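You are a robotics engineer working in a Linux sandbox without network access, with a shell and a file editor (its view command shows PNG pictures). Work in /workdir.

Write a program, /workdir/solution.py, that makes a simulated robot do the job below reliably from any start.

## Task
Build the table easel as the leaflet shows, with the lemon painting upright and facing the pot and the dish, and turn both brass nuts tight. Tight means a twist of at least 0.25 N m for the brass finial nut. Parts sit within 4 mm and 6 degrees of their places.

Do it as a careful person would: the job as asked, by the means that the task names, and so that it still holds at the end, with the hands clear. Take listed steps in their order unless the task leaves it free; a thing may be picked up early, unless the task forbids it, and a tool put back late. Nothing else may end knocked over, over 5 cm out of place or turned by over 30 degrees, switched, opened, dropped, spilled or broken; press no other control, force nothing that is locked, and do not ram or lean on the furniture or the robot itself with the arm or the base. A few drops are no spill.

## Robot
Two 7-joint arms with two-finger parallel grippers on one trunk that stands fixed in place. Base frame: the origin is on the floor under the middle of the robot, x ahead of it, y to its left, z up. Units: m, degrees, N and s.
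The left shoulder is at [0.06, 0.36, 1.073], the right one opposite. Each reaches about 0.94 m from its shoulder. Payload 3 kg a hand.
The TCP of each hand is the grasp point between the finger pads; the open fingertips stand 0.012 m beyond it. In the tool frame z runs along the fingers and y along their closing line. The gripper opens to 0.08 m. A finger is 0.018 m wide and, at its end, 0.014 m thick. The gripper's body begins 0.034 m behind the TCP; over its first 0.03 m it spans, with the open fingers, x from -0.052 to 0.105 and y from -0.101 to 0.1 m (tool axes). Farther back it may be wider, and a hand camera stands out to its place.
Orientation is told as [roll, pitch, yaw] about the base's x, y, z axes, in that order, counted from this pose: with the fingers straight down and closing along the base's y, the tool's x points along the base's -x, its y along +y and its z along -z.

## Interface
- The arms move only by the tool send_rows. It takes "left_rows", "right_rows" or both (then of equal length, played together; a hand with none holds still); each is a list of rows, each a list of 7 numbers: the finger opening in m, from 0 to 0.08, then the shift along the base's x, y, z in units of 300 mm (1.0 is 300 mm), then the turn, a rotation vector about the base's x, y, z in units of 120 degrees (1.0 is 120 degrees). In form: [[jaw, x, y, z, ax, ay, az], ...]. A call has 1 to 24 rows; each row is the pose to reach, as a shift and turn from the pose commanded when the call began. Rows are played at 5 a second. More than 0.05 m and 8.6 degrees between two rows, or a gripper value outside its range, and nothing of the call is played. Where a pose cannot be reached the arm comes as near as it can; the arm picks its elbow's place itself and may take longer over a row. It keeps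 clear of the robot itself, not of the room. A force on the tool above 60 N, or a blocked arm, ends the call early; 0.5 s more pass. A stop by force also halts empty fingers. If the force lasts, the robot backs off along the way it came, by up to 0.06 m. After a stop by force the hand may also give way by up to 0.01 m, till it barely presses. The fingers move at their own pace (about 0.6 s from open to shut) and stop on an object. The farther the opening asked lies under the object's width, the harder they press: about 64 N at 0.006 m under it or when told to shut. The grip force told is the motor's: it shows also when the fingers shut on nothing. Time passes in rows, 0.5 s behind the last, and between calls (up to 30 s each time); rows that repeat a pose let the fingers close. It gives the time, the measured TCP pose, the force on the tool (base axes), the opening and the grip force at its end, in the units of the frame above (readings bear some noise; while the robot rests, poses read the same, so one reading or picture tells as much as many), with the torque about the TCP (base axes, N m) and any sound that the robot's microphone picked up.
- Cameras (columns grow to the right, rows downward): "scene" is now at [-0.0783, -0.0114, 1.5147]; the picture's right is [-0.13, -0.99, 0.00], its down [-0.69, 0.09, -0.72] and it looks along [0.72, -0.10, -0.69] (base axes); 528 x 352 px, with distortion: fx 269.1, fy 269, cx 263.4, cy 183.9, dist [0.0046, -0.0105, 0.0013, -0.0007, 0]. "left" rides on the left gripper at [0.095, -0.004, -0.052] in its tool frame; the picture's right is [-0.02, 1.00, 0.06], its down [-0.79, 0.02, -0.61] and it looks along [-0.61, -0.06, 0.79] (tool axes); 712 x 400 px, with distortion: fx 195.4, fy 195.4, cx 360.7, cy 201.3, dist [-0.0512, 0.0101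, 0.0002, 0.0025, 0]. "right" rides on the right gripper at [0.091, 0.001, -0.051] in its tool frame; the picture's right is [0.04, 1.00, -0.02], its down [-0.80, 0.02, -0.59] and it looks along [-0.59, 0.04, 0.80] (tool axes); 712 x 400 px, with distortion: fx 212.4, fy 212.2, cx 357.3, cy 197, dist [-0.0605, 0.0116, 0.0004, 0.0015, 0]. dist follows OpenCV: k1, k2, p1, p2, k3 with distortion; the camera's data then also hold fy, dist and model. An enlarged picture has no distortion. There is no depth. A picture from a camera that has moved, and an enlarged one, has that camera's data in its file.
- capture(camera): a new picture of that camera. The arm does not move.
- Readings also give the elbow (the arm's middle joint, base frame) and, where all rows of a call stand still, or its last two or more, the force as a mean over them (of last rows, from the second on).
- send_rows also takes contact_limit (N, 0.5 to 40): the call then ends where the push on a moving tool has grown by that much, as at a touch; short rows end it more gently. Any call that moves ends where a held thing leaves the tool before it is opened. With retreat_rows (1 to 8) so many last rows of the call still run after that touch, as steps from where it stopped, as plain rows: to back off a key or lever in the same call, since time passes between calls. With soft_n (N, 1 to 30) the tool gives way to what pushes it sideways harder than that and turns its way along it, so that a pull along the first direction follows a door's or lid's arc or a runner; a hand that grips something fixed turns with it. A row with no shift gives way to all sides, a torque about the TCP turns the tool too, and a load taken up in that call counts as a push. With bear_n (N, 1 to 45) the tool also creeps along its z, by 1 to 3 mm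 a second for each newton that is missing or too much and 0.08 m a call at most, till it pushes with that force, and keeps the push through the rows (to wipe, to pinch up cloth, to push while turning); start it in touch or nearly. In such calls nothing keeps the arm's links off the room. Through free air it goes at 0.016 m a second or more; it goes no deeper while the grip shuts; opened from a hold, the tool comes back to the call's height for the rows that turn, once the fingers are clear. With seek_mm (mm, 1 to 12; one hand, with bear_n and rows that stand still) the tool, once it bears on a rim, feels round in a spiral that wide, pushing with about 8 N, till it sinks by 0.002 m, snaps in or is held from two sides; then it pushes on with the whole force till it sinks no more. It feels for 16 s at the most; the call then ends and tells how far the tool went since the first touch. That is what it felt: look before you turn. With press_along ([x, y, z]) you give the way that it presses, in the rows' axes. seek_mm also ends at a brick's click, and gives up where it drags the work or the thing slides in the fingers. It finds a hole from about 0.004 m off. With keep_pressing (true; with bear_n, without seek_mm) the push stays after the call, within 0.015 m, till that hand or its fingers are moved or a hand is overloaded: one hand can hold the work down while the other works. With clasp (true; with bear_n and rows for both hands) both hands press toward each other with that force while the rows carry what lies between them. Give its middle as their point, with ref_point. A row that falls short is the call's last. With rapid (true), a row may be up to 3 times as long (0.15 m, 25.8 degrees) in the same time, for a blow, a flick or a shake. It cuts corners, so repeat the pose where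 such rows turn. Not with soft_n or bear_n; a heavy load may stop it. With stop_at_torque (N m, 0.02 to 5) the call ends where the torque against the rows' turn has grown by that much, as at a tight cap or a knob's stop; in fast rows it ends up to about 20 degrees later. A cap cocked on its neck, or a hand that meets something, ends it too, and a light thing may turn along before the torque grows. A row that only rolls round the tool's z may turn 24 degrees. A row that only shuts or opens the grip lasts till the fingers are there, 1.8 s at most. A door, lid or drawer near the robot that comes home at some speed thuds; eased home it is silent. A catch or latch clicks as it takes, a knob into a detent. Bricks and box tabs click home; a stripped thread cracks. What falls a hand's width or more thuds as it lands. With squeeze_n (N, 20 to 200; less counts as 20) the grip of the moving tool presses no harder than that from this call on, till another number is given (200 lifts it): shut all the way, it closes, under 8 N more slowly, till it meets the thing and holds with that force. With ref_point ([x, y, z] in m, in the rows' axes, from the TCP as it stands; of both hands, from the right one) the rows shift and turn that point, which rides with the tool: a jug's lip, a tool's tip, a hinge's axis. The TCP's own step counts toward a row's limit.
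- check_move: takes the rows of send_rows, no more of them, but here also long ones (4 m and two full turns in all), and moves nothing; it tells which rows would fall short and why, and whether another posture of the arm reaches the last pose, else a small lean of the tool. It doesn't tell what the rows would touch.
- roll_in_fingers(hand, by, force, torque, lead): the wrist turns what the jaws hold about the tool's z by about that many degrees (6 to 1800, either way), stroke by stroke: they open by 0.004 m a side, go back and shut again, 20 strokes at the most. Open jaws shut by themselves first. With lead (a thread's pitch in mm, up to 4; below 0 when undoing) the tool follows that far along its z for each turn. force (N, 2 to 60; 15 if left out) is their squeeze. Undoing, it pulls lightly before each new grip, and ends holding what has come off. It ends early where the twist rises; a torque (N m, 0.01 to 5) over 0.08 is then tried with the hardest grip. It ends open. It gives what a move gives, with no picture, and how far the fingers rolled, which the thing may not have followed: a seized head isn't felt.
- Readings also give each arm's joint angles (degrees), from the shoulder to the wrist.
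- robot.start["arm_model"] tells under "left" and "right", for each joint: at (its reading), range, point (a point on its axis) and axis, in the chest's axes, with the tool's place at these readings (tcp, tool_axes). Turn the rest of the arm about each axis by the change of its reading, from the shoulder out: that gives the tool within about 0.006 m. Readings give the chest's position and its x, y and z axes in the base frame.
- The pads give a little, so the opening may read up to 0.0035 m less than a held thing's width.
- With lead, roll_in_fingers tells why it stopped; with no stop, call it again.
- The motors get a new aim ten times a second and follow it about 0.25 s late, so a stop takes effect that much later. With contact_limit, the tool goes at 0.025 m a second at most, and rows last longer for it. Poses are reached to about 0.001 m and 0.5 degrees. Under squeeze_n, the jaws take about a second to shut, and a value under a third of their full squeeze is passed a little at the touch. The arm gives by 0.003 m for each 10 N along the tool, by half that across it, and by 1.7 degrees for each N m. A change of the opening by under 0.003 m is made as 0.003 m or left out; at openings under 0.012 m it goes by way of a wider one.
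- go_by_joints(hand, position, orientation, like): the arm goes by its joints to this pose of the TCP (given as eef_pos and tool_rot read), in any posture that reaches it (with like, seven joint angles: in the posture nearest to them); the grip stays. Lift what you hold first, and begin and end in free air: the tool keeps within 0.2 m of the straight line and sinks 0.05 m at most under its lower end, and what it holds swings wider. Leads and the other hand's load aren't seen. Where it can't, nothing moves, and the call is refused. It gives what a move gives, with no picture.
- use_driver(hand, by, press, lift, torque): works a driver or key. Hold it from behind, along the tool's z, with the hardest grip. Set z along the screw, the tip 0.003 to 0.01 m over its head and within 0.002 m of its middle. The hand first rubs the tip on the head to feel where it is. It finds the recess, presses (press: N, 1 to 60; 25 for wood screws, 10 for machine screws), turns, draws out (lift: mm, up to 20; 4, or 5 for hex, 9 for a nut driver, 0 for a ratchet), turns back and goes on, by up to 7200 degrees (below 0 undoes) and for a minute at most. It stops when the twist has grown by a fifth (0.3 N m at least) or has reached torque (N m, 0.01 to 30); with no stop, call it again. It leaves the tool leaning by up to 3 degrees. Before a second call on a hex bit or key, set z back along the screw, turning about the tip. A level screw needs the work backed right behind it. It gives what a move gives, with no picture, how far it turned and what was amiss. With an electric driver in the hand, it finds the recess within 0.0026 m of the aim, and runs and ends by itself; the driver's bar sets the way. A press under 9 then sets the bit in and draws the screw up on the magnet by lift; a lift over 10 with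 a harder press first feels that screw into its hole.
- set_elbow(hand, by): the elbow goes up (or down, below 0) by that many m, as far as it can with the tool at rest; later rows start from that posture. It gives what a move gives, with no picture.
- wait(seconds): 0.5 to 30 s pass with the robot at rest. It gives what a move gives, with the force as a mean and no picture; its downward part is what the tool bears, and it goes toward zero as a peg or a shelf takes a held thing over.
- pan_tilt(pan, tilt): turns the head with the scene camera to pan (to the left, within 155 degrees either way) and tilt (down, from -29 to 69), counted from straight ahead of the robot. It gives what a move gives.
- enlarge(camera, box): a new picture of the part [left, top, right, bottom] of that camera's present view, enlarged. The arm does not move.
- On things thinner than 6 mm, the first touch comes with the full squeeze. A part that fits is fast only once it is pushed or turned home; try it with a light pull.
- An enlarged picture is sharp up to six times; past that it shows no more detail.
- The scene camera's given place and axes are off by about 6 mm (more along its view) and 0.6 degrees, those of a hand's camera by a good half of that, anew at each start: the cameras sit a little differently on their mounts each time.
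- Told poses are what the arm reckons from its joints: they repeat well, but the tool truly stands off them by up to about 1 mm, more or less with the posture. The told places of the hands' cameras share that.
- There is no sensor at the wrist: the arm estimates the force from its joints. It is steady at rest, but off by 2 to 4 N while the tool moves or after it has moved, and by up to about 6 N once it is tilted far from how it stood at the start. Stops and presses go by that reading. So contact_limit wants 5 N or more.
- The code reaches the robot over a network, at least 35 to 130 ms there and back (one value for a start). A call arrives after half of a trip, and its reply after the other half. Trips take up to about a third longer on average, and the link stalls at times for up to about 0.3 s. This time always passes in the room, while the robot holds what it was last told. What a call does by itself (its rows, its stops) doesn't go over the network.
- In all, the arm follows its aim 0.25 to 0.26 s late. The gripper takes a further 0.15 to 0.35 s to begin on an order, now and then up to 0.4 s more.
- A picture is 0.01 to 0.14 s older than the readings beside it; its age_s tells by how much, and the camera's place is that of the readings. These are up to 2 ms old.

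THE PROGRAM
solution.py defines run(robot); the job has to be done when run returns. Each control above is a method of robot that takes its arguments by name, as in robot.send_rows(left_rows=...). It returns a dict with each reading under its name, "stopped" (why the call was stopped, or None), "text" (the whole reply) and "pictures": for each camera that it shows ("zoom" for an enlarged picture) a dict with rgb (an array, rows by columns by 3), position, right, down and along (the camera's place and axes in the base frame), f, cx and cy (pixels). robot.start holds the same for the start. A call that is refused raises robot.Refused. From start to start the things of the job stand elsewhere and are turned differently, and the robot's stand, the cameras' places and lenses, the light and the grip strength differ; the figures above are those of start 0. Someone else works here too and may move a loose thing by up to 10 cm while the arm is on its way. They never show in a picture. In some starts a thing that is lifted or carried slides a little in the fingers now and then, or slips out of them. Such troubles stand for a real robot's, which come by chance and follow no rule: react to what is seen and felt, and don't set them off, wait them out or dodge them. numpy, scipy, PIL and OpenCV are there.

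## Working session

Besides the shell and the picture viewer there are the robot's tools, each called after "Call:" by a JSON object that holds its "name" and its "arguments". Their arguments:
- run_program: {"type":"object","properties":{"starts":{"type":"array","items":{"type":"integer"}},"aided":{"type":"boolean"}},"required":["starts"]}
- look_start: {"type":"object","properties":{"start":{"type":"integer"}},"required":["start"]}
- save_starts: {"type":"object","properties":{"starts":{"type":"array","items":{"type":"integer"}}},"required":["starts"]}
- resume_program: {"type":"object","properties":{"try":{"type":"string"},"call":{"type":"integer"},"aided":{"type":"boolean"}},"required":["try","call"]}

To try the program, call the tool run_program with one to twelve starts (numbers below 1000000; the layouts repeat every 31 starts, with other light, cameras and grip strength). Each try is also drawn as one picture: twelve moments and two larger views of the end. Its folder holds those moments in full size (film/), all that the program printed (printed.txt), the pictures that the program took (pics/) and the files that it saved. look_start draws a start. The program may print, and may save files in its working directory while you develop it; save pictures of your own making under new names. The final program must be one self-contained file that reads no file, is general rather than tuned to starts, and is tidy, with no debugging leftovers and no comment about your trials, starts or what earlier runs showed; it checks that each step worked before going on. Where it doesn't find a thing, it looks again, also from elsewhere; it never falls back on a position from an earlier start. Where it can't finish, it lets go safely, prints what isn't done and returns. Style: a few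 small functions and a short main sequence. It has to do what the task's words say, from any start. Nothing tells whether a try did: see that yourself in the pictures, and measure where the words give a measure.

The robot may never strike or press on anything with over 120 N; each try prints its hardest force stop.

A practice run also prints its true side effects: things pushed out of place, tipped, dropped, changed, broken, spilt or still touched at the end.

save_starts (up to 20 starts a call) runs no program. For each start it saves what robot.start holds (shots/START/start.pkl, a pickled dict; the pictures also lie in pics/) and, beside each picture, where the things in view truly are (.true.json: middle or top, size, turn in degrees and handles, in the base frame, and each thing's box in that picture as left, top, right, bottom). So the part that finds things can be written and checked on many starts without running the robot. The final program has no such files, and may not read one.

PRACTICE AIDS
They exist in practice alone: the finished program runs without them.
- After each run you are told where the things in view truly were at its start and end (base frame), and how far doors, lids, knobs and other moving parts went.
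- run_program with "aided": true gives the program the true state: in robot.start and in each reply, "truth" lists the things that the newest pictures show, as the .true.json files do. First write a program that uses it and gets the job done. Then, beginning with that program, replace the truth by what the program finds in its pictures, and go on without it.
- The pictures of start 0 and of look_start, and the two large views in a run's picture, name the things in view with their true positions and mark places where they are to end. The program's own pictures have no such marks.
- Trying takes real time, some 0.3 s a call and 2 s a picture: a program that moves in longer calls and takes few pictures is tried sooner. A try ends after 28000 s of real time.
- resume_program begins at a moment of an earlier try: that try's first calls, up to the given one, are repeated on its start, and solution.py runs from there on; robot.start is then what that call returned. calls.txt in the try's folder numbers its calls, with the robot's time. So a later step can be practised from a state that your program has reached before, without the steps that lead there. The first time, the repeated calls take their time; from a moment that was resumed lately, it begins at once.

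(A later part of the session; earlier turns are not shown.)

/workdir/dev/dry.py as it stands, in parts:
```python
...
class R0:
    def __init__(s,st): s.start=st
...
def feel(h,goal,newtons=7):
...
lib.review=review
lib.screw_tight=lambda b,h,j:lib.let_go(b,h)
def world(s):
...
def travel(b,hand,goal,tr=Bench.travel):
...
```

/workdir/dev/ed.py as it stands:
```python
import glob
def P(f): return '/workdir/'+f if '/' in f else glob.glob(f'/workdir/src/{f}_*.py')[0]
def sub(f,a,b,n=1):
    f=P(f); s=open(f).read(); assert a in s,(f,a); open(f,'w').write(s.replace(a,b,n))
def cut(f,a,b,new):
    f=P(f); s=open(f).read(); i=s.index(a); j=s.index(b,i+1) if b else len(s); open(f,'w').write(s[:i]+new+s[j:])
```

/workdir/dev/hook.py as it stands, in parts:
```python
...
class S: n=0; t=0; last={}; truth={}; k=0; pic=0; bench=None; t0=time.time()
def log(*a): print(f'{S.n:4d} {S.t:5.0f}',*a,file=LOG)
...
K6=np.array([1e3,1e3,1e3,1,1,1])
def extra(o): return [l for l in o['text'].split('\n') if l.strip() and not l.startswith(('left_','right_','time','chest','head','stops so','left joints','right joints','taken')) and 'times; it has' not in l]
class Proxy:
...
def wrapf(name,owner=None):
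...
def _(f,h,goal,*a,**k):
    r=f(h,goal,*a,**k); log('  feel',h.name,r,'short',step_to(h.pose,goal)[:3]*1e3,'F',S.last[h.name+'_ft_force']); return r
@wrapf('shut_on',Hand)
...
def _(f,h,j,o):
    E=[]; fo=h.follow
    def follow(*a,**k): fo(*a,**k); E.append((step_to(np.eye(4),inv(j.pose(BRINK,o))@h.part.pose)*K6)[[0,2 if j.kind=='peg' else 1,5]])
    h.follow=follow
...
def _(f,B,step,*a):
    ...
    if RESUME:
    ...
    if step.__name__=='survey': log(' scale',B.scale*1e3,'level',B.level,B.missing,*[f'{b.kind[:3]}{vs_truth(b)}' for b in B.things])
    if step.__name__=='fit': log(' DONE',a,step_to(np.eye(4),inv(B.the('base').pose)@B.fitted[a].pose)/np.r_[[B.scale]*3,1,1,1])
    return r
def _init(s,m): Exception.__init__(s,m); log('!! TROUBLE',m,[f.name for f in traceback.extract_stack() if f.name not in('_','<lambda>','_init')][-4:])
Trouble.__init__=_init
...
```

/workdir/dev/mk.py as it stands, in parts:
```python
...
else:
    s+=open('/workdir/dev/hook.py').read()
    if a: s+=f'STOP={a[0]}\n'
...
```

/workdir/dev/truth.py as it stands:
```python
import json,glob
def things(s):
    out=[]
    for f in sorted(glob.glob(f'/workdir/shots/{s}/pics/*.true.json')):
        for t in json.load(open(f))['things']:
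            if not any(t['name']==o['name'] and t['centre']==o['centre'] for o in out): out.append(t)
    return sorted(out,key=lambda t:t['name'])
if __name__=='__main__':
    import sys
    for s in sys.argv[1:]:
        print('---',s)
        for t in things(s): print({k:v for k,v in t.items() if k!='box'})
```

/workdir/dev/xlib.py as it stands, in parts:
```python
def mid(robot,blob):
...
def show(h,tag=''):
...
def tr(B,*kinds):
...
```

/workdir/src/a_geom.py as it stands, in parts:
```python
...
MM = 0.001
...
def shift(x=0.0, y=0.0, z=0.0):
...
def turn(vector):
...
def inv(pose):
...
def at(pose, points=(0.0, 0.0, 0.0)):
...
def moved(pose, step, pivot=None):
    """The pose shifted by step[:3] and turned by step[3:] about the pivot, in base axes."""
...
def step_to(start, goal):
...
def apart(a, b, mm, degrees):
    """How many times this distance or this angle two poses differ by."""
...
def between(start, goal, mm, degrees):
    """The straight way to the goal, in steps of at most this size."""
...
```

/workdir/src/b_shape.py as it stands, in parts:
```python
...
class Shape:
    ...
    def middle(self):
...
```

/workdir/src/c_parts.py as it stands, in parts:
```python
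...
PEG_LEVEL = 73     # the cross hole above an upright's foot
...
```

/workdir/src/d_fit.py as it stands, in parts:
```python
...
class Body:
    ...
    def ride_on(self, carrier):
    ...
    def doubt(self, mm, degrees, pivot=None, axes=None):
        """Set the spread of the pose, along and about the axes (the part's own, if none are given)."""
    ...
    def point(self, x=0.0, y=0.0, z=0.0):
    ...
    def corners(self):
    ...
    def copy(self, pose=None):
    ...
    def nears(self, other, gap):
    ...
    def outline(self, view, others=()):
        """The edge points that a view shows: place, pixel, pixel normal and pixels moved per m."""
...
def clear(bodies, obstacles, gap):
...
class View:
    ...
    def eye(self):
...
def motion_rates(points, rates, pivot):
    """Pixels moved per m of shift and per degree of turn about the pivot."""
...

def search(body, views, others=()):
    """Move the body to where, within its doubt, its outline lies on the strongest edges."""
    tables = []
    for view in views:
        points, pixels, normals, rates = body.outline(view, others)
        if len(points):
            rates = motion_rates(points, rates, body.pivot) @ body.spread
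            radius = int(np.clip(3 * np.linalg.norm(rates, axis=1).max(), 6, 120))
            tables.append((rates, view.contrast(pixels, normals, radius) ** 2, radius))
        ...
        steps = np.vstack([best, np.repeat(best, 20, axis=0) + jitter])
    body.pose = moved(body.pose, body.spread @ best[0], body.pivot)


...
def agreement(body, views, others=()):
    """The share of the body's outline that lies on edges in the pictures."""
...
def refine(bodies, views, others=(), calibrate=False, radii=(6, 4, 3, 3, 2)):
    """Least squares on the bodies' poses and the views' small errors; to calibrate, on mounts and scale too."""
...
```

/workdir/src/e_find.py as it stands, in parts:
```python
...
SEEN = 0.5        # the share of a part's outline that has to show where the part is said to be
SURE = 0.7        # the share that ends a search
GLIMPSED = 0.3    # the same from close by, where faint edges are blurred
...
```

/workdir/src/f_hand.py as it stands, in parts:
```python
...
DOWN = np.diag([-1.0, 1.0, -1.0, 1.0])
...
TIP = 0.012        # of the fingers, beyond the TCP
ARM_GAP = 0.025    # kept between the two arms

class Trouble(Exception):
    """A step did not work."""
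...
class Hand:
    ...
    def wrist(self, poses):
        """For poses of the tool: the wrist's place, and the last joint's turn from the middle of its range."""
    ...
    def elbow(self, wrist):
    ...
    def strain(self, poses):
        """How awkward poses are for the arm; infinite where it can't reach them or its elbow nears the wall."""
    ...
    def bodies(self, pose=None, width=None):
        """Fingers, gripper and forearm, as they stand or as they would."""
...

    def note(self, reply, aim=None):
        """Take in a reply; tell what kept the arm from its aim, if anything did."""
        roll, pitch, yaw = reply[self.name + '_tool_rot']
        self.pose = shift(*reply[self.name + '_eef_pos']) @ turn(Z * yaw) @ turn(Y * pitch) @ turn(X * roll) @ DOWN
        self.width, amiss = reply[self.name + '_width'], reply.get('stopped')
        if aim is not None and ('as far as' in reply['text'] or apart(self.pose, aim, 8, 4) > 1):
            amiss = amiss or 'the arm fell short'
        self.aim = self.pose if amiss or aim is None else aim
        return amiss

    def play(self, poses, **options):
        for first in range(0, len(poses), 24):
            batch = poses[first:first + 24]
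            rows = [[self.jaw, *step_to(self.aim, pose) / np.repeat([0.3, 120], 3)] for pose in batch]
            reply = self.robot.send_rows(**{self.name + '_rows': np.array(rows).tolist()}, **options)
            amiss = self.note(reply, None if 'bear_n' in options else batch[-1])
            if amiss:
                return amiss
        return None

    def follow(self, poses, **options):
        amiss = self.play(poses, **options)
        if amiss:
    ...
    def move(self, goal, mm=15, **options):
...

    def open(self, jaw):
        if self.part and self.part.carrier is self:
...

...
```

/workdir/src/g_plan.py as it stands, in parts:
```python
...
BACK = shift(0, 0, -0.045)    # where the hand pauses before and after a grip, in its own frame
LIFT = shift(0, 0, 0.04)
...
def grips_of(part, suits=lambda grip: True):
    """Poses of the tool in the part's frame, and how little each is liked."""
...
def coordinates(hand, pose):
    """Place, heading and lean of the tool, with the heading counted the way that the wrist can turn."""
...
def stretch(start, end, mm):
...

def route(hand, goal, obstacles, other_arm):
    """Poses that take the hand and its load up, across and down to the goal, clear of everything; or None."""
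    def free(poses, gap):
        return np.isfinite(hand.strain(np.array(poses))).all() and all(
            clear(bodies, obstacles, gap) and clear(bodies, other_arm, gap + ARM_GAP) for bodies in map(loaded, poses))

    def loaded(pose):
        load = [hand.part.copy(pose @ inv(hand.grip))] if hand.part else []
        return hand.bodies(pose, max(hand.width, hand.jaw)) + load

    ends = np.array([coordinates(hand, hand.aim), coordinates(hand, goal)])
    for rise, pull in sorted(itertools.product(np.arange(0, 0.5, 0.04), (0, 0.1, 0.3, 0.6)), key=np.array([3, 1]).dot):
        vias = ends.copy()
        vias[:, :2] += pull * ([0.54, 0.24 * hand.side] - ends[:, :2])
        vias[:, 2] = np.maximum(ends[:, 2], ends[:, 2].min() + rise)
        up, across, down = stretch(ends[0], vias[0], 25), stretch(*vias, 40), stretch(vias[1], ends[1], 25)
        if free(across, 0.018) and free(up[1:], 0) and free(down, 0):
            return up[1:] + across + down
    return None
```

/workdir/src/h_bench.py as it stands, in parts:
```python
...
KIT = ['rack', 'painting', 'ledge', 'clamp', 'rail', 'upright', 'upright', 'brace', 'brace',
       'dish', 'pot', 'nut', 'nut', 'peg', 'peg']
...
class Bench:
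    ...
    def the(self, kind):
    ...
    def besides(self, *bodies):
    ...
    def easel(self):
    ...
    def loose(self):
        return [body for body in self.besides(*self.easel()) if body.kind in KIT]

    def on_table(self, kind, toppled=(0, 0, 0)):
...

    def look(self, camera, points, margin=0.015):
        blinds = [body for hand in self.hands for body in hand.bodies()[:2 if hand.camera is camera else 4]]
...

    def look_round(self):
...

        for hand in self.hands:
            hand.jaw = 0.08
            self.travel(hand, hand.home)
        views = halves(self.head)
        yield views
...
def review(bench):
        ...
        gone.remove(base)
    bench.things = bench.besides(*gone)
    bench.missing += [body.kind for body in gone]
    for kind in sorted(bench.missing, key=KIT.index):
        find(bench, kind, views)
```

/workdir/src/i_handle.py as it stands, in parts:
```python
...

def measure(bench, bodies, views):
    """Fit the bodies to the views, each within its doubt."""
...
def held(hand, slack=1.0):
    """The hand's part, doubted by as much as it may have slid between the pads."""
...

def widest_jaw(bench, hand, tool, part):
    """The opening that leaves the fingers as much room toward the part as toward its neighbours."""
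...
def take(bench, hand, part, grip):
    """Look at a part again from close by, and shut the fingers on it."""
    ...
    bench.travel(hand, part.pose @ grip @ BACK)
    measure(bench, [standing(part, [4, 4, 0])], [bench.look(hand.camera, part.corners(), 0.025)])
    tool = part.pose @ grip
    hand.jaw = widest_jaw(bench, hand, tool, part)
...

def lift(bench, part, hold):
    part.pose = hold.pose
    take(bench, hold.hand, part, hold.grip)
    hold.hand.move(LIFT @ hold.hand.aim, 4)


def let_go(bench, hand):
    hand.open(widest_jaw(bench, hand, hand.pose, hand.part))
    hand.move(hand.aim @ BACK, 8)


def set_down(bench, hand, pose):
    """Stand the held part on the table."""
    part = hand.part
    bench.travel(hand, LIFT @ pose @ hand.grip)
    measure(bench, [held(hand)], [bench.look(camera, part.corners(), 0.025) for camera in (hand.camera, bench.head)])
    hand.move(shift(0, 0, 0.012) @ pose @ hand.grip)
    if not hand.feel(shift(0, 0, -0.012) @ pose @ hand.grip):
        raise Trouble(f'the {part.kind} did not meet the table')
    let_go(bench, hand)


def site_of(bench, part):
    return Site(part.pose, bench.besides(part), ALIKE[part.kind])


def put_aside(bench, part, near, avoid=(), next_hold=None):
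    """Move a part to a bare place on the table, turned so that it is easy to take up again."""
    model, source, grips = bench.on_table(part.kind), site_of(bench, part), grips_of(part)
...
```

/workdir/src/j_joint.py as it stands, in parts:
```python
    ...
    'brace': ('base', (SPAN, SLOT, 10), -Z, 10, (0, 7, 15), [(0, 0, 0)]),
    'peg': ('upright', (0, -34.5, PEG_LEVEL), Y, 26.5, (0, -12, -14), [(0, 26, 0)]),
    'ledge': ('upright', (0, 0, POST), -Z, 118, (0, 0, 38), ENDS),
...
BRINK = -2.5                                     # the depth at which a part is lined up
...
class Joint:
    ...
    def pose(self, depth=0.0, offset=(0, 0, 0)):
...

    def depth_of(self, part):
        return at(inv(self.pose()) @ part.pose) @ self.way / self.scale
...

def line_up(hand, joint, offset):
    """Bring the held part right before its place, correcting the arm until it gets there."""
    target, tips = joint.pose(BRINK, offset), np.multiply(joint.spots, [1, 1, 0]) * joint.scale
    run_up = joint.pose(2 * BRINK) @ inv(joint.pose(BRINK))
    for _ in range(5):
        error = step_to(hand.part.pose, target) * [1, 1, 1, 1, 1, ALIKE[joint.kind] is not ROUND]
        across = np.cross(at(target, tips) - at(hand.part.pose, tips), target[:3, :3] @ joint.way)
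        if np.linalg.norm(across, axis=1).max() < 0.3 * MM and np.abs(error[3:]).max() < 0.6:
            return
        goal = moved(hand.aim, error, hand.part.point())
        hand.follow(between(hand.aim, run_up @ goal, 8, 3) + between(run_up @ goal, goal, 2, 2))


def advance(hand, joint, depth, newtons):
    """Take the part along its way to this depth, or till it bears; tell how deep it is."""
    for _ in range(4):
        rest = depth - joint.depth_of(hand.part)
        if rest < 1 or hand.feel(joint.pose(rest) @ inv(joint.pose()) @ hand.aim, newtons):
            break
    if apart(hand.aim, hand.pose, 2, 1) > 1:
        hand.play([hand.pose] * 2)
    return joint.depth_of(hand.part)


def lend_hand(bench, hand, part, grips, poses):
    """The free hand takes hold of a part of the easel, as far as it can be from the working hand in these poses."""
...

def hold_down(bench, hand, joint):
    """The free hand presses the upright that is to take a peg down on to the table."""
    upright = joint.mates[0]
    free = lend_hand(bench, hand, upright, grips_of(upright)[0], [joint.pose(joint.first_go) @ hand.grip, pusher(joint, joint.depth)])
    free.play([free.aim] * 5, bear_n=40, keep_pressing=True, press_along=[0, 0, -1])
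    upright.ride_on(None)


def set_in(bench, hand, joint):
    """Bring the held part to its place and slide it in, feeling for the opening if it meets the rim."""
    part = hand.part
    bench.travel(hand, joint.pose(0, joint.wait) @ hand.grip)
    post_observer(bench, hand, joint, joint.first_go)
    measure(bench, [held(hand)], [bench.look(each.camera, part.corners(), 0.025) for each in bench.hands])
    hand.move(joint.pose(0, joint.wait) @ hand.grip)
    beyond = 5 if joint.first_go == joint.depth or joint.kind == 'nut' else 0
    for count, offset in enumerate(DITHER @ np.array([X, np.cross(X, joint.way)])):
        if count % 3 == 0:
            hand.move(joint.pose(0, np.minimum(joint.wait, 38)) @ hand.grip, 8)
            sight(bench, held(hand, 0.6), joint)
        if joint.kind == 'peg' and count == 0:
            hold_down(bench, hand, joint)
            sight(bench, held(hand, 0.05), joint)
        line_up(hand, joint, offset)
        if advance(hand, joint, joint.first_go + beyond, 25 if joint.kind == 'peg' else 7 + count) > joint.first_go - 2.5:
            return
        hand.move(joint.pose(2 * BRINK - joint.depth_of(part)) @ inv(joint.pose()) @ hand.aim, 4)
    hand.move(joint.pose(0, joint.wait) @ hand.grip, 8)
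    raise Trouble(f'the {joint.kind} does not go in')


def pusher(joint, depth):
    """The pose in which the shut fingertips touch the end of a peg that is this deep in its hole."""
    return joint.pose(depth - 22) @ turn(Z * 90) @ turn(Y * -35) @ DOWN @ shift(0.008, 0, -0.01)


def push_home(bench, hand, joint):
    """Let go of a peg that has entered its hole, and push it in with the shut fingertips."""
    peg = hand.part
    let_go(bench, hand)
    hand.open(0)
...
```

View /tmp/s.jpg

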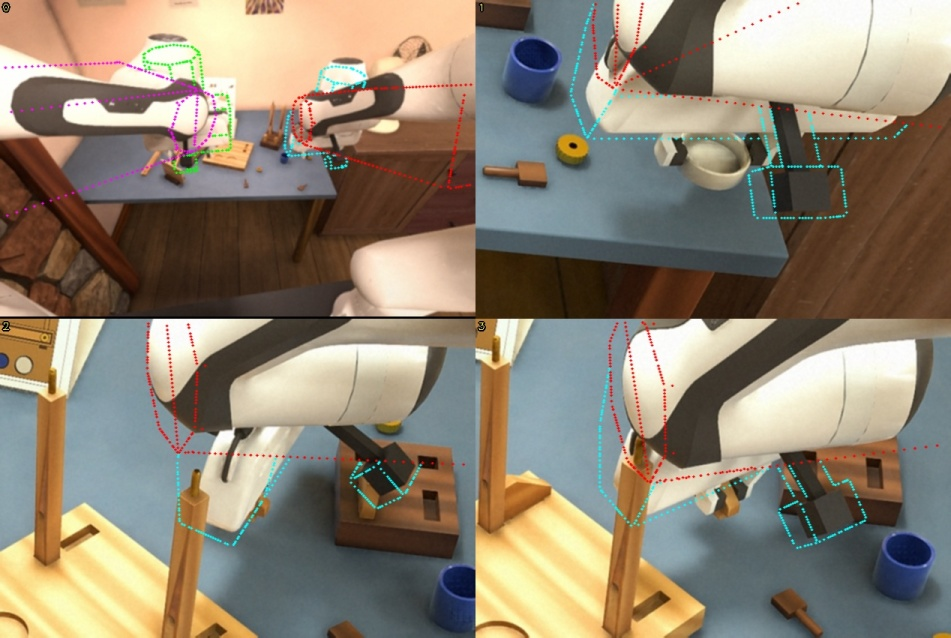

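```bash
cd /workdir/dev; cat mx.sh xlib.py; cat /tmp/x.py; grep -h "   >" ../runs/*/log.txt | sed 's/^.*> //; s/[0-9.]\+/N/g' | sort | uniq -c | sort -rn | cut -c1-330 | head -20
```

```text
#!/bin/bash
# mx.sh run mNNNN : experiment /tmp/x.py on top of the harness, with the state of that measurement
cd /workdir/dev; python mk.py 99; cat xlib.py /tmp/x.py >> ../solution.py
python -c "
import zlib,base64
print('BLOB=%r'%base64.b64encode(zlib.compress(open('/workdir/runs/$1/$2.pkl','rb').read())))" >> ../solution.py
def mid(robot,blob):
    m=pickle.loads(zlib.decompress(base64.b64decode(blob))); B=Bench(robot)
    B.things=[Body(k,p,s) for k,p,s,*_ in m['things']+m['bodies']]; B.scale=B.the('base').scale; B.level=B.the('base').corners()[:,2].min()
    for _,n,mt,_ in m['views']: B.hands[n=='right'].camera.mount=mt
    return B
def show(h,tag=''):
    l=S.last;n=h.name; log(tag,at(h.pose)*1000,'F',l[n+'_ft_force'],'T',l[n+'_torque'],'w',l[n+'_width'])
def tr(B,*kinds):
    B.hands[0].robot.capture(camera='left')
    for k in kinds: log('   truth',k,[(t['centre'],t['yaw'],t.get('tilt')) for t in S.truth.get(NAME[k],[])])
def run(robot):
    B=mid(Proxy(robot),BLOB); L,R=B.hands; R.jaw=0; kind=B.things[-2].kind
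    a=shift(0,0,.003)@R.aim; show(R,'start'); rng=np.random.default_rng(1)
    for i,(x,y,yaw) in enumerate(((0,0,0),(.6,0,0),(-.6,0,0),(0,.6,0),(0,-.6,0),(1.2,0,0),(-1,1,0),(0,-1.5,1),(-1.5,-1,-1))):
        g=moved(a,np.array([x*MM,y*MM,0,0,0,yaw]))
        R.move(shift(0,0,at(a)[2]-at(R.aim)[2]+.002)@R.aim,4); R.follow([shift(.002,.002,.002)@g,g]); p0=at(R.pose)
        R.feel(shift(0,0,-.008)@g); d=at(a)[2]-at(R.pose)[2]; t=S.t
        if d<.006: R.play([R.aim]*3,bear_n=9,seek_mm=3,press_along=[0,0,-1])
        else: R.feel(shift(0,0,-.03)@g)
        log('RES',x,y,yaw,'from',(p0-at(a))*1e3,'first',round(d*1e3,1),'end',step_to(a,R.pose)*K6,'t',round(S.t-t),S.last['right_ft_force'],S.last['stopped']); tr(B,'base')
        if i==0: a=shift(*(at(R.pose)-at(a))*[1,1,0])@a
     76 send_rows hardest press of base, trunk or arm so far: N N
     57 send_rows stopped in row N (right hand): the force on the tool changed by as much as was asked; the commanded pose now lies on the row's line, as far along as the tool got
     12 send_rows hardest press of base, trunk or arm so far: N N | stopped in row N (right hand): the force on the tool changed by as much as was asked; the commanded pose now lies on the row's line, as far along as the tool got
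     10 send_rows stopped in row N (left hand): the force on the tool changed by as much as was asked; the commanded pose now lies on the row's line, as far along as the tool got
      2 send_rows the right tool went since the first touch: [N, -N, -N]
      1 send_rows the right forearm leant on something, up to N N | hardest press of base, trunk or arm so far: N N | stopped in row N (right hand): the arm was blocked (forearm on something outside); the commanded pose is now the measured one
      1 send_rows the right forearm leant on something, up to N N | hardest press of base, trunk or arm so far: N N
      1 send_rows the right forearm leant on something, up to N N
      1 send_rows the left forearm leant on something, up to N N | stopped in row N (left hand): the arm was blocked; the commanded pose is now the measured one
      1 send_rows left hand out of reach, approached as far as the arm can: row N (row N: joint N at its end (N is at the shoulder); short by N m and N degrees)
```

```bash
cd /workdir/dev; cat > /tmp/x.py <<'E'
def run(robot):
    B=mid(Proxy(robot),BLOB); L,R=B.hands; R.jaw=L.jaw=0
    peg,up=B.things[-2:]; L.part=peg; peg.ride_on(L); B.fitted={('upright',-1):up}; j=Joint(B,'peg',-1)
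    sight(B,held(L,.3),j); show(R,'holder')
    way=j.pose()[:3,1]
    for off in ((0,0,0),(1.5,0,0),(-1.5,0,0),(0,0,1.5),(0,0,-1.5),(1,0,-1)):
        L.move(j.pose(-5,off)@L.grip,4); L.move(j.pose(-1,off)@L.grip,2); t=S.t
        e0=step_to(np.eye(4),inv(j.pose())@peg.pose)*K6
        r=L.play([L.aim]*3,bear_n=10,seek_mm=3,press_along=way.tolist())
        log('RES',off,e0,step_to(np.eye(4),inv(j.pose())@peg.pose)*K6,'t',round(S.t-t),r); show(L,'L'); show(R,'R'); tr(B,'base','peg')
        g=j.pose(-6-j.depth_of(peg))@inv(j.pose())@L.aim
        L.play(between(L.aim,g,3,3)); log('back',step_to(L.pose,g)*K6); show(L,'L'); L.aim=L.pose
        L.move(j.pose(0,j.wait)@L.grip,8); sight(B,held(L,.6),j)
    a=R.aim; R.jaw=.036; R.play([a]*3); log('opened',step_to(a,R.pose)*K6); show(R,'R')
    R.play(between(R.aim,a@BACK,8,5)); log('back',step_to(a@BACK,R.pose)*K6)
E
./mx.sh 025_start8 m0203
```

```text
(no output)
```

Call:
{"name": "resume_program", "arguments": {"try": "025_start8", "call": 203, "aided": true}}

```text
start 8: the program ran to its end; ended at 446 s after 56 calls; force stops 0; side effects: easel peg is still touched; picture: runs/026_start8/film.png
truly, at the start (base frame, m): easel base middle [0.744, -0.038, 0.759], turned -88.0 degrees; easel upright middle [0.75, -0.23, 0.859], turned 68.0 degrees; easel brace middle [0.697, -0.208, 0.79], turned -112.0 degrees; ledge peg middle [0.596, -0.292, 0.75], turned 33.0 degrees; easel upright middle [0.729, -0.281, 0.859], turned -21.0 degrees; easel brace middle [0.676, -0.259, 0.79], turned -112.0 degrees; ledge peg middle [0.566, -0.228, 0.75], turned -74.0 degrees; easel ledge middle [0.772, 0.132, 0.754], turned -9.0 degrees; lemon painting middle [0.618, 0.243, 0.793], turned 118.0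 degrees; dark clamp bar middle [0.828, 0.204, 0.753], turned -7.0 degrees; easel head rail middle [0.837, 0.295, 0.752], turned -7.0 degrees; blue water pot middle [0.648, -0.351, 0.766], turned -1.0 degrees; white paint dish middle [0.882, -0.363, 0.755], turned 11.0 degrees; brass finial nut middle [0.549, -0.311, 0.752], turned -60.0 degrees; brass finial nut middle [0.558, -0.157, 0.752], turned -98.0 degrees; parts block middle [0.709, -0.243, 0.761], turned -112.0 degrees
truly, at the end (base frame, m): easel base middle [0.638, -0.02, 0.759], turned -105.0 degrees; easel upright middle [0.643, -0.098, 0.859], turned 76.0 degrees; easel brace middle [0.678, -0.108, 0.787], turned -105.0 degrees; ledge peg middle [0.596, -0.292, 0.75], turned 33.0 degrees; easel upright middle [0.682, 0.046, 0.859], turned 74.0 degrees; easel brace middle [0.717, 0.036, 0.787], turned -105.0 degrees; ledge peg middle [0.64, 0.059, 0.809], turned -107.0 degrees; easel ledge middle [0.772, 0.132, 0.754], turned -9.0 degrees; lemon painting middle [0.618, 0.243, 0.793], turned 118.0 degrees; dark clamp bar middle [0.828, 0.204, 0.753], turned -7.0 degrees; easel head rail middle [0.837, 0.295, 0.752], turned -7.0 degrees; blue water pot middle [0.648, -0.351, 0.766], turned -1.0 degrees; white paint dish middle [0.882, -0.363, 0.755], turned 11.0 degrees; brass finial nut middle [0.549, -0.311, 0.752], turned -60.0 degrees; brass finial nut middle [0.522, -0.38, 0.752], turned -146.0 degrees; slotted block middle [0.618, 0.243, 0.756], turned -62.0 degrees
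```

```bash
cd /workdir/runs; grep -v "truth base\| R \[" 026_start8/log.txt | cut -c1-230; tail -4 026_start8/log.txt
```

```text
   6   365   meas | peg [ 0.4 -0.7  0.7  0.1 -0.2  0. ] a76,0T[ 1.3 -1.5  0.9]t0 | upr [-0.9 -1.6  0.6 -0.5  0.3  0.8] a87,82T[-0.3 -1.1 -0.2]t0
   6   365 holder [681.2  45.7 935.7] F [-5.2, -3.0, 39.6] T [-0.28, 0.46, 0.25] w 0.016
   9   374    > send_rows the left tool went since the first touch: [0.0058, -0.0021, 0.003] | stopped in row 3 (left hand): it sank and bears again, or is held from two sides; the commanded pose is now the measured one
   9   374 RES (0, 0, 0) [-0.2 -0.4 -0.7  0.2  0.1 -0.1] [-0.1  7.7  1.3 -1.   0.3  0.3] t 5 stopped in row 3 (left hand): it sank and bears again, or is held from two sides; the commanded pose is now the measured one
   9   374 L [640.1  57.  836.3] F [-0.5, -1.5, -1.5] T [0.11, -0.05, 0.2] w 0.0187
  10   374    truth peg [([0.596, -0.292, 0.75], 33.0, 0), ([0.656, 0.053, 0.824], -106.0, 1)]
  11   375 back [-0.3 -0.1  0.8  0.   0.  -0. ]
  11   375 L [627.2  60.9 835.5] F [2.2, -2.1, -1.6] T [0.17, 0.14, 0.22] w 0.0187
  14   376   meas | peg [ 1.5 -0.4 -0.2 -0.3 -0.2  0.3] a75,17T[ 3.3 -1.4  1.2]t1 | upr [ 0.   0.2 -0.3 -0.1  0.2  0.9] a87,87T[-0.9 -0.6 -0.5]t1
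  17   384    > send_rows the left tool went since the first touch: [0.0064, 0.0003, 0.0008] | stopped in row 3 (left hand): it sank and bears again, or is held from two sides; the commanded pose is now the measured one
  17   384 RES (1.5, 0, 0) [ 1.6 -1.5  0.6 -0.2 -0.1  0.1] [ 0.2  9.6  1.  -0.9 -0.2  0.1] t 5 stopped in row 3 (left hand): it sank and bears again, or is held from two sides; the commanded pose is now the measured one
  17   384 L [640.5  56.6 836.1] F [-1.2, -1.8, -1.6] T [0.03, -0.17, 0.35] w 0.0187
  18   384    truth peg [([0.596, -0.292, 0.75], 33.0, 0), ([0.656, 0.053, 0.824], -105.0, 2)]
  19   386 back [-0.1 -0.1  0.1 -0.1  0.  -0.1]
  19   386 L [625.6  60.7 836. ] F [1.9, -2.4, -2.3] T [0.19, -0.04, 0.25] w 0.0187
  22   387   meas | peg [-0.1  0.4  0.1  0.1  0.3  0.3] a83,20T[ 3.1 -1.9  0.3]t1 | upr [ 0.1  0.1  0.   0.1 -0.1  0.6] a75,79T[-0.8 -0.6 -0.5]t1
  25   401    > send_rows the left tool went since the first touch: [0.0048, -0.0024, -0.0001] | stopped in row 3 (left hand): it sank and bears again, or is held from two sides; the commanded pose is now the measured one
  25   401 RES (-1.5, 0, 0) [-1.2 -0.9  0.1 -0.2  0.1 -0.1] [ 0.1 11.2  1.1 -0.3  0.1  1.1] t 12 stopped in row 3 (left hand): it sank and bears again, or is held from two sides; the commanded pose is now the measured one
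  25   401 L [641.9  55.2 835.8] F [-2.6, 1.0, -1.0] T [0.12, -0.19, 0.27] w 0.0187
  26   401    truth peg [([0.596, -0.292, 0.75], 33.0, 0), ([0.658, 0.052, 0.824], -104.0, 1)]
  27   403 back [-0.2  0.8  0.3 -0.  -0.1  0.1]
  27   403 L [625.4  58.7 835.5] F [1.5, -2.0, -2.3] T [0.09, 0.03, 0.2] w 0.0187
  30   404   meas | peg [-2.8  0.8  0.2  0.2  0.3  0.4] a81,30T[ 0.2 -0.9  1. ]t1 | upr [ 0.6 -0.2 -0.  -0.1 -0.1 -0.1] a69,80T[-0.5 -0.7 -0.5]t1
  33   419    > send_rows the left tool went since the first touch: [0.0045, -0.0021, -0.0002] | stopped in row 3 (left hand): it sank and bears again, or is held from two sides; the commanded pose is now the measured one
  33   419 RES (0, 0, 1.5) [-0.3 -1.1  1.7  0.1 -0.1  0.2] [-0.3  8.   0.8 -0.1  2.   0.9] t 13 stopped in row 3 (left hand): it sank and bears again, or is held from two sides; the commanded pose is now the measured one
  33   419 L [642.   55.5 835. ] F [-0.7, 0.0, -0.7] T [0.15, -0.07, 0.23] w 0.0187
  34   419    truth peg [([0.596, -0.292, 0.75], 33.0, 0), ([0.658, 0.052, 0.823], -105.0, 2)]
  35   421 back [-0.2  0.6 -0.4 -0.  -0.   0. ]
  35   421 L [628.7  58.4 835.4] F [1.2, -1.5, -2.7] T [0.07, -0.15, 0.12] w 0.0187
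  38   422   meas | peg [ 1.4 -0.4 -0.1 -0.2 -0.2 -0. ] a87,25T[ 1.9 -0.6  1.1]t0 | upr [ 0.2  0.4 -0.1  0.   0.1 -2.7] a63,78T[-1.1 -0.3 -0.6]t1
  41   430    > send_rows the left tool went since the first touch: [0.0059, -0.002, 0.0034] | stopped in row 3 (left hand): it sank and bears again, or is held from two sides; the commanded pose is now the measured one
  41   430 RES (0, 0, -1.5) [-0.2 -1.1 -1.1  0.1  0.1  0.1] [ 0.2  8.1  1.2 -0.8  0.7  0.2] t 6 stopped in row 3 (left hand): it sank and bears again, or is held from two sides; the commanded pose is now the measured one
  41   430 L [641.7  58.  835.8] F [-1.6, -1.7, -2.6] T [0.17, -0.23, 0.36] w 0.0187
  42   430    truth peg [([0.596, -0.292, 0.75], 33.0, 0), ([0.657, 0.054, 0.824], -108.0, 1)]
  43   432 back [-0.2 -0.2  0.1 -0.  -0.1 -0.1]
  43   432 L [628.4  62.4 835.7] F [1.9, -2.2, -1.9] T [0.2, -0.04, 0.22] w 0.0187
  46   433   meas | peg [-0.6 -0.1 -0.2 -0.2  0.2  0.3] a87,0T[ 1.  -1.5  0.5]t0 | upr [-0.2  0.1  0.5  0.2  0.4  1. ] a71,73T[-0.6 -0.6 -0.1]t1
  49   440    > send_rows the left tool went since the first touch: [0.0058, -0.0003, 0.0011] | stopped in row 3 (left hand): it sank and bears again, or is held from two sides; the commanded pose is now the measured one
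  49   440 RES (1, 0, -1) [ 1.8 -1.4 -1.5 -0.1 -0.2 -0.3] [ 0.   7.2  0.  -0.4 -0.1 -0.1] t 5 stopped in row 3 (left hand): it sank and bears again, or is held from two sides; the commanded pose is now the measured one
  49   440 L [641.5  58.  835.3] F [-1.1, -0.5, -1.1] T [0.0, -0.01, 0.12] w 0.0187
  50   440    truth peg [([0.596, -0.292, 0.75], 33.0, 0), ([0.657, 0.054, 0.823], -107.0, 1)]
  51   442 back [-0.1 -0.   0.2 -0.   0.  -0. ]
  51   442 L [629.   61.7 835.1] F [1.9, -2.2, -1.8] T [0.16, 0.01, 0.26] w 0.0187
  54   443   meas | peg [-0.7  0.2  0.5  0.1 -0.   0.1] a88,25T[ 0.1 -1.2  1.2]t1 | upr [ 0.7 -0.5  0.1 -0.1 -0.3 -0.3] a88,83T[-0.4 -0.9 -0. ]t1
  55   444 opened [ 3.5  0.9 -2.8  0.5 -1.  -0.7]
  56   446 back [ -0.7  -0.7 -26.3  -0.1   0.2  -0.6]
  54   443   meas | peg [-0.7  0.2  0.5  0.1 -0.   0.1] a88,25T[ 0.1 -1.2  1.2]t1 | upr [ 0.7 -0.5  0.1 -0.1 -0.3 -0.3] a88,83T[-0.4 -0.9 -0. ]t1
  55   444 opened [ 3.5  0.9 -2.8  0.5 -1.  -0.7]
  55   444 R [684.7  46.6 932.9] F [-1.0, 1.1, 34.7] T [-0.18, -0.12, 0.14] w 0.036
  56   446 back [ -0.7  -0.7 -26.3  -0.1   0.2  -0.6]
```

```bash
cd /workdir/dev; python - <<'E'
from ed import *
# hand
cut('f','    def note(self','    def follow','''    def note(self, reply, aim=None):
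        """Take in a reply; tell what kept the arm from its aim, if anything did."""
        roll, pitch, yaw = reply[self.name + '_tool_rot']
        self.pose = shift(*reply[self.name + '_eef_pos']) @ turn(Z * yaw) @ turn(Y * pitch) @ turn(X * roll) @ DOWN
        self.width, self.force = reply[self.name + '_width'], np.array(reply[self.name + '_ft_force'])
        amiss = reply.get('stopped') or ('out of reach' if 'as far as the arm can' in reply.get('text', '') else None)
        self.aim = self.pose if amiss or aim is None else aim
        return amiss

    def play(self, poses, **options):
        for first in range(0, len(poses), 24):
            batch = poses[first:first + 24]
            rows = [[self.jaw, *step_to(self.aim, pose) / np.repeat([0.3, 120], 3)] for pose in batch]
            reply = self.robot.send_rows(**{self.name + '_rows': np.array(rows).tolist()}, **options)
            amiss = self.note(reply, None if 'bear_n' in options else batch[-1])
            if self.part and self.width < EMPTY:
                raise Trouble(f'the {self.part.kind} slipped out of the fingers')
            if amiss:
                return amiss
        return None

''')
sub('f',"ARM_GAP =","EMPTY = 0.002      # the opening of fingers that hold nothing, at most\nARM_GAP =")
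cut('f','    def open(self',None,'''    def ease_up(self):
        """Stop pressing down."""
        for _ in range(5):
            if self.force[2] > 7:
                self.play([shift(0, 0, 0.45 * MM * self.force[2]) @ self.aim] * 3)
                self.aim = self.pose

    def open(self, jaw):
        if self.part:
            self.part.ride_on(None)
        self.jaw, self.part = float(np.clip(jaw, 0, 0.08)), None
        self.play([self.aim] * 3)

    def shut_on(self, part, width):
        self.open(0)
        if not max(width - 4 * MM, EMPTY) < self.width < width + 2 * MM:
            raise Trouble(f'the fingers missed the {part.kind}')
        self.part = part
        part.ride_on(self)
''')
# route
cut('g','def route',None,'''def route(hand, goal, obstacles, other_arm):
    """Poses that take the hand and its load up, across and down to the goal, clear of everything; or None."""
    def loaded(pose):
        load = [hand.part.copy(pose @ inv(hand.grip))] if hand.part else []
        return hand.bodies(pose, max(hand.width, hand.jaw)) + load

    def free(poses, gap):
        return all(clear(bodies, obstacles, gap) and clear(bodies, other_arm, gap + ARM_GAP) for bodies in map(loaded, poses))

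    ends = np.array([coordinates(hand, hand.aim), coordinates(hand, goal)])
    for rise, pull in sorted(itertools.product(np.arange(0, 0.5, 0.04), (0, 0.1, 0.3, 0.6)), key=np.array([3, 1]).dot):
        vias = ends.copy()
        vias[:, :2] += pull * ([0.54, 0.24 * hand.side] - ends[:, :2])
        vias[:, 2] = np.maximum(ends[:, 2], ends[:, 2].min() + rise)
        up, across, down = stretch(ends[0], vias[0], 25)[1:], stretch(*vias, 40), stretch(vias[1], ends[1], 25)
        if np.isfinite(hand.strain(np.array(across + down))).all() and free(across, 0.018) and free(up + down, 0):
            return up + across + down
    return None
''')
# bench
sub('h',"""        return [body for body in self.besides(*self.easel()) if body.kind in KIT]
""","""        return [body for body in self.besides(*self.easel()) if body.kind in KIT and not body.carrier]

    def lose(self, *bodies):
        self.things = self.besides(*bodies)
        self.fitted = {step: body for step, body in self.fitted.items() if body not in bodies}
        self.missing += [body.kind for body in bodies]
""")
sub('h',"""        for hand in self.hands:
            hand.jaw = 0.08
            self.travel(hand, hand.home)
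        views""","""        self.go_home()
        views""")
sub('h',"""    def look(self""","""    def go_home(self):
        for hand in sorted(self.hands, key=lambda hand: -at(hand.pose)[2]):
            self.travel(hand, hand.home)
            if not hand.part and hand.jaw < 0.08:
                hand.open(0.08)

    def look(self""")
sub('h',"""    bench.things = bench.besides(*gone)
    bench.missing += [body.kind for body in gone]
""","""    bench.lose(*gone)
""")
# handle
cut('i','def measure','def widest_jaw','''def measure(bench, bodies, views, least=GLIMPSED):
    """Fit the bodies to the views, each within its doubt, and farther afield where that fits poorly."""
    for body in bodies:
        start, fits = body.pose, []
        for leeway in (1, 2, 3):
            body.pose = start
            search(body, views, bench.things, leeway)
            fits.append((agreement(body, views, bench.things) - 0.05 * leeway, -leeway, body.pose))
            if fits[-1][0] > SURE:
                break
        body.pose = max(fits)[2]
    refine(bodies, views, bench.things)
    for body in bodies:
        if agreement(body, views, bench.things) < least:
            raise Trouble(f'the {body.kind} is not where it should be')


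def held(hand, slack=1.0):
    """The hand's part, doubted by as much as it may have slid between the pads."""
    return hand.part.doubt(np.multiply([3, 1, 3.5], slack), np.multiply([0.4, 3, 0.4], slack), at(hand.pose), hand.pose)


''')
sub('d',"def search(body, views, others=()):","def search(body, views, others=(), leeway=1):")
sub('d',"""    tables = []
    for view in views:
        points, pixels, normals, rates = body.outline(view, others)
        if len(points):
            rates = motion_rates(points, rates, body.pivot) @ body.spread
""","""    tables, spread = [], body.spread * leeway
    for view in views:
        points, pixels, normals, rates = body.outline(view, others)
        if len(points):
            rates = motion_rates(points, rates, body.pivot) @ spread
""")
sub('d',"moved(body.pose, body.spread @ best[0], body.pivot)","moved(body.pose, spread @ best[0], body.pivot)")
sub('i',"[bench.look(hand.camera, part.corners(), 0.025)])\n    tool","[bench.look(hand.camera, part.corners(), 0.025)], SEEN)\n    tool")
cut('i','def lift','def site_of','''def lift(bench, part, hold):
    """Take a part up; the pads centre it between them."""
    hand, part.pose = hold.hand, hold.pose
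    take(bench, hand, part, hold.grip)
    hand.move(LIFT @ hand.aim, 4)
    part.offset = shift(0, -at(inv(hand.pose), part.middle())[1]) @ part.offset


def let_go(bench, hand):
    hand.ease_up()
    hand.open(widest_jaw(bench, hand, hand.pose, hand.part) if hand.part else hand.width + 0.008)
    hand.move(hand.aim @ BACK, 8)


def set_down(bench, hand, pose):
    """Stand the held part on the table."""
    part = hand.part
    bench.travel(hand, LIFT @ pose @ hand.grip)
    measure(bench, [held(hand)], [bench.look(camera, part.corners(), 0.025) for camera in (hand.camera, bench.head)], 0)
    hand.move(shift(0, 0, 0.02) @ pose @ hand.grip)
    if not hand.feel(shift(0, 0, -0.015) @ pose @ hand.grip) or part.point()[2] > pose[2, 3] + 0.012:
        hand.move(LIFT @ hand.aim)
        raise Trouble(f'the {part.kind} did not meet the table')
    part.pose = shift(0, 0, pose[2, 3] - part.point()[2]) @ part.pose
    let_go(bench, hand)


''')
# joint
sub('j',"(0, -34.5, PEG_LEVEL), Y","(0, -34.5, PEG_LEVEL + 0.7), Y")
cut('j','def line_up','def lend_hand','''def line_up(hand, joint, offset):
    """Bring the held part right before its place, allowing for what the arm falls short by."""
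    target, tips = joint.pose(BRINK, offset), np.multiply(joint.spots, [1, 1, 0]) * joint.scale
    misses = [np.zeros(6)]
    for _ in range(5):
        goal = moved(target @ hand.grip, np.mean(misses, 0))
        run_up = joint.along(BRINK) @ goal
        hand.follow(between(hand.aim, run_up, 8, 3) + between(run_up, goal, 2, 2))
        misses.append(step_to(hand.pose, goal))
        across = np.cross(at(target, tips) - at(hand.part.pose, tips), target[:3, :3] @ joint.way)
        if np.linalg.norm(across, axis=1).max() < 0.4 * MM:
            return


def advance(hand, joint, depth, newtons):
    """Take the part along its way to this depth, or till it bears; tell how deep it is."""
    hand.feel(joint.along(depth - joint.depth_of(hand.part)) @ hand.aim, newtons)
    if apart(hand.aim, hand.pose, 2, 1) > 1:
        hand.play([hand.pose] * 2)
    return joint.depth_of(hand.part)


''')
sub('j',"    def depth_of(","""    def along(self, depth):
        return self.pose(depth) @ inv(self.pose())

    def depth_of(""")
cut('j','def hold_down',None,'''def hold_down(bench, hand, joint):
    """The free hand presses the upright that is to take a peg down on to the table."""
    upright = joint.mates[0]
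    poses = [pusher(joint, joint.depth)] + ([joint.pose(joint.first_go) @ hand.grip] if hand.part else [])
    free = lend_hand(bench, hand, upright, grips_of(upright)[0], poses)
    free.play([free.aim] * 5, bear_n=40, keep_pressing=True, press_along=[0, 0, -1])
    upright.ride_on(None)


def enters(hand, joint, count):
    """Try the part in its opening; a peg feels round for it."""
    if joint.kind == 'peg':
        hand.play([hand.aim] * 3, bear_n=8, seek_mm=3, press_along=joint.pose()[:3, 1].tolist())
        return joint.depth_of(hand.part) > joint.first_go or advance(hand, joint, joint.first_go + 6, 25) > 7
    return advance(hand, joint, joint.first_go + 5 * (joint.kind != 'ledge'), 7 + count) > 0.85 * joint.first_go - 2


def set_in(bench, hand, joint):
    """Bring the held part to its place and slide it in, trying round about if it meets the rim."""
    part = hand.part
    bench.travel(hand, joint.pose(0, joint.wait) @ hand.grip)
    post_observer(bench, hand, joint, joint.first_go)
    measure(bench, [held(hand)], [bench.look(each.camera, part.corners(), 0.025) for each in bench.hands])
    hand.move(joint.pose(0, joint.wait) @ hand.grip)
    for count, offset in enumerate(DITHER @ np.array([X, np.cross(X, joint.way)])):
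        if count % 3 == 0:
            hand.move(joint.pose(0, np.minimum(joint.wait, 38)) @ hand.grip, 8)
            sight(bench, held(hand, 0.6), joint)
        if joint.kind == 'peg' and count == 0:
            hold_down(bench, hand, joint)
            sight(bench, held(hand, 0.05), joint)
        line_up(hand, joint, offset)
        if enters(hand, joint, count):
            return
        hand.move(joint.along(2 * BRINK - joint.depth_of(part)) @ hand.aim, 4)
    hand.move(joint.pose(0, joint.wait) @ hand.grip, 8)
    raise Trouble(f'the {joint.kind} does not go in')


def pusher(joint, depth):
    """The pose in which the shut fingertips touch the end of a peg that is this deep in its hole."""
    return joint.pose(depth - 22) @ turn(Z * 90) @ turn(Y * -35) @ DOWN @ shift(0.008, 0, -0.01)


def push_home(bench, hand, joint, peg):
    """Let go of a peg that has entered its hole, and push it in with the shut fingertips."""
    newtons, start = 26 if hand.part else 40, pusher(joint, 0)
    if hand.part:
        let_go(bench, hand)
    else:
        bench.travel(hand, start @ BACK)
        hold_down(bench, hand, joint)
    hand.open(0)
    hand.move(start @ BACK)
    hand.move(start, 8)
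    hand.feel(pusher(joint, joint.depth + newtons / 2), newtons)
    hand.move(start, 4)
    hand.move(start @ BACK)


def hand_down(bench, hand, joint, ledge):
    """The other hand takes the ledge by its end, outside the uprights, and lowers it on to the pegs."""
    grip = shift(*np.multiply([94, 0, 13], ledge.scale)) @ turn(Z * 180) @ turn(Y * -48) @ DOWN
    other = lend_hand(bench, hand, ledge, [grip], [hand.pose])
    if hand.part:
        let_go(bench, hand)
    ledge.ride_on(other)
    post_observer(bench, other, joint, joint.depth)
    for newtons in (7, 12):
        if advance(other, joint, joint.depth + 5, newtons) > joint.depth - 3:
            break


def screw_tight(bench, hand, joint, nut):
    """Run a nut down its stud, and tighten it."""
    for _ in range(4):
        reply = hand.robot.roll_in_fingers(hand=hand.name, by=1800, force=15, torque=0.35, lead=1.25)
        hand.note(reply)
        if 'twist' in reply['text']:
            break


FINISHES = {'peg': push_home, 'ledge': hand_down, 'nut': screw_tight}


def square_up(bench):
    """Put the models of the fitted parts in their places on the base."""
    for step, part in bench.fitted.items():
        joint = Joint(bench, *step)
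        part.ride_on(bench.the('base'))
        part.pose = joint.pose(joint.depth)


def fit(bench, kind, side):
    """Fetch a part, join it to the easel, and see that it sits in its place."""
    joint = Joint(bench, kind, side)
    hand = fetch(bench, joint)
    part = hand.part
    set_in(bench, hand, joint)
    bench.fitted[kind, side] = part
    if kind in FINISHES:
        FINISHES[kind](bench, hand, joint, part)
    for each in bench.hands:
        if each.part:
            let_go(bench, each)
    square_up(bench)
    part.ride_on(None)
    sight(bench, part.doubt(2, 1), joint)
    if apart(part.pose, joint.pose(joint.depth), 3, 5) > 1:
        raise Trouble(f'the {kind} does not sit in its place')
    square_up(bench)
''')
sub('dev/hook.py',"""def _init(s,m): Exception.__init__(s,m); log('!! TROUBLE',m,[f.name for f in traceback.extract_stack() if f.name not in('_','<lambda>','_init')][-4:])""","""HALT=False
def _init(s,m):
    Exception.__init__(s,m); log('!! TROUBLE',m,[f.name for f in traceback.extract_stack() if f.name not in('_','<lambda>','_init')][-4:])
    if HALT: raise SystemExit
@wrapf('sight')
def _(f,B,part,j,*a):
    f(B,part,j,*a)
    if not part.carrier: log(' SITS',part.kind,step_to(np.eye(4),inv(j.pose(j.depth))@part.pose)*K6)""")
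sub('dev/hook.py',"""    if step.__name__=='fit': log(' DONE',a,step_to(np.eye(4),inv(B.the('base').pose)@B.fitted[a].pose)/np.r_[[B.scale]*3,1,1,1])\n""","")
sub('dev/hook.py',"'taken'))","'taken','hardest press'))and 'as much as was asked' not in l")
sub('dev/hook.py',"S.last[h.name+'_ft_force']); return r","h.force); return r")
E
echo 'HALT=True' > halt.py; cat par.sh; ./par.sh dry.py 8 4 9 16
```

```text
#!/bin/bash
# par.sh script args... : split args over two processes
export OMP_NUM_THREADS=1 OPENBLAS_NUM_THREADS=1; s=$1; shift; A=(); B=(); i=0
for x in "$@"; do if ((i++%2)); then B+=($x); else A+=($x); fi; done
timeout 560 python $s ${A[@]} > /tmp/a.txt 2>&1 & timeout 560 python $s ${B[@]} > /tmp/b.txt 2>&1; wait; cat /tmp/a.txt /tmp/b.txt | grep -v '^ *[~^]*$'
8 6s 303 Rnu0 Lba0 [0.62 -0.05 -143] Rup0 Rup0 Rbr20 Rbr25 Lba0 [0.64 -0.02 -103] Lpe35 Rup5 [(array([  0.59,   0.07,   0.86, -13.  ,  -7.87, -34.1 ,   0.  ]), 2.029742370034598, []), (array([  0.59,   0.07,   0.89, -13.  ,  -7.87, -34.1 ,   0.  ]), 1.8040628815130881, []), (array([ 0.54,  0.33,  1.18,  0.  ,  0.  , -0.  ,  0.  ]), 0.04644083593749336, []), (array([ 0.54,  0.33,  1.23,  0.  ,  0.  , -0.  ,  0.  ]), 0.04644083593749336, []), (array([ 0.54,  0.33,  1.28,  0.  ,  0.  , -0.  ,  0.  ]), 0.04644083593749336, [])] FAIL fit ('peg', 1) the left hand has no clear way
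9 8s 351 Rnu0 Lba5 [0.62 -0.06 -143] Rup0 Rup5 Rbr15 Rbr0 Rbr30 Rnu5 Lba0 [0.64 -0.02 -103] Lpe30 Rup10 [(array([  0.59,   0.07,   0.85, -13.  ,  -7.87, -34.1 ,   0.  ]), 2.130451922210971, []), (array([  0.59,   0.07,   0.88, -13.  ,  -7.87, -34.1 ,   0.  ]), 1.890750311412543, []), (array([ 0.54,  0.33,  1.18,  0.  ,  0.  , -0.  ,  0.  ]), 0.04644083593749336, []), (array([ 0.54,  0.33,  1.23,  0.  ,  0.  , -0.  ,  0.  ]), 0.04644083593749336, []), (array([ 0.54,  0.33,  1.28,  0.  ,  0.  , -0.  ,  0.  ]), 0.04644083593749336, [])] FAIL fit ('peg', 1) the left hand has no clear way
Traceback (most recent call last):
  File "/workdir/dev/dry.py", line 73, in <module>
    try: lib.run(R0(st))
  File "/workdir/src/k_main.py", line 50, in run
    attempt(bench, fit, kind, side)
  File "/workdir/dev/dry.py", line 65, in attempt
    step(b,*a)
  File "/workdir/src/j_joint.py", line 261, in fit
    FINISHES[kind](bench, hand, joint, part)
  File "/workdir/src/j_joint.py", line 236, in screw_tight
    reply = hand.robot.roll_in_fingers(hand=hand.name, by=1800, force=15, torque=0.35, lead=1.25)
AttributeError: 'R0' object has no attribute 'roll_in_fingers'
```

```bash
cd /workdir/dev; python - <<'E'
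from ed import *
sub('dev/dry.py',"lib.screw_tight=lambda b,h,j:lib.let_go(b,h)","lib.FINISHES['nut']=lambda *a:None")
E
cat > /tmp/d.py <<'E'
import sys; sys.path.insert(0,'/workdir/dev')
import dry,lib
from lib import *
dry.S=8
try: lib.run(dry.R0(dry.st))
except StopIteration: pass
B=dry.B; L,R=B.hands; print(at(R.pose),at(L.pose))
for z in np.arange(0,.4,.05):
    p=shift(0,0,z)@L.aim; print(z,L.strain(p),[(a.kind,o.kind) for a in L.bodies(p) for o in [*B.things,*R.bodies()] if a.nears(o,.018)],L.elbow(L.wrist(p)[0]))
    print(np.array([L.elbow(L.wrist(q)[0])[1] for q in stretch(coordinates(L,p),coordinates(L,L.home),40)])*1000)
E
python /tmp/d.py
```

```text
[0.68 0.05 0.98] [0.59 0.07 0.86]
0.0 2.029742370034598 [] [0.24 0.25 1.32]
[246.86 269.42 291.05 310.59 327.08 339.99 349.26 355.24 358.55 359.95 360.2  359.98]
0.05 1.624137592805506 [] [0.21 0.26 1.35]
[264.83 287.57 308.21 325.69 339.38 349.18 355.43 358.8  360.13 360.27 359.98]
0.1 1.4429298320922692 [('gripper', 'forearm')] [0.18 0.28 1.37]
[283.05 305.   323.73 338.47 348.99 355.63 359.11 360.37 360.37 359.98]
0.15000000000000002 1.4379515648679693 [('gripper', 'forearm')] [0.15 0.3  1.38]
[300.29 320.71 336.91 348.53 355.79 359.48 360.67 360.49 359.98]
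0.2 1.4362013733013825 [('gripper', 'forearm')] [0.13 0.32 1.39]
[315.53 331.95 344.51 353.16 358.28 360.6  361.05 360.56 359.98]
0.25 1.4345971172132457 [('finger', 'forearm'), ('finger', 'forearm'), ('gripper', 'forearm')] [0.11 0.33 1.39]
[328.01 342.53 352.62 358.57 361.16 361.49 360.74 359.98]
0.30000000000000004 1.4331216310532122 [('finger', 'forearm'), ('finger', 'forearm'), ('gripper', 'forearm')] [0.09 0.34 1.4 ]
[337.32 348.8  356.43 360.62 362.09 361.81 360.8  359.98]
0.35000000000000003 1.4317602876415565 [('finger', 'forearm'), ('finger', 'forearm'), ('gripper', 'forearm')] [0.09 0.34 1.4 ]
[343.28 352.76 358.83 361.9  362.67 362.02 360.85 359.98]
```

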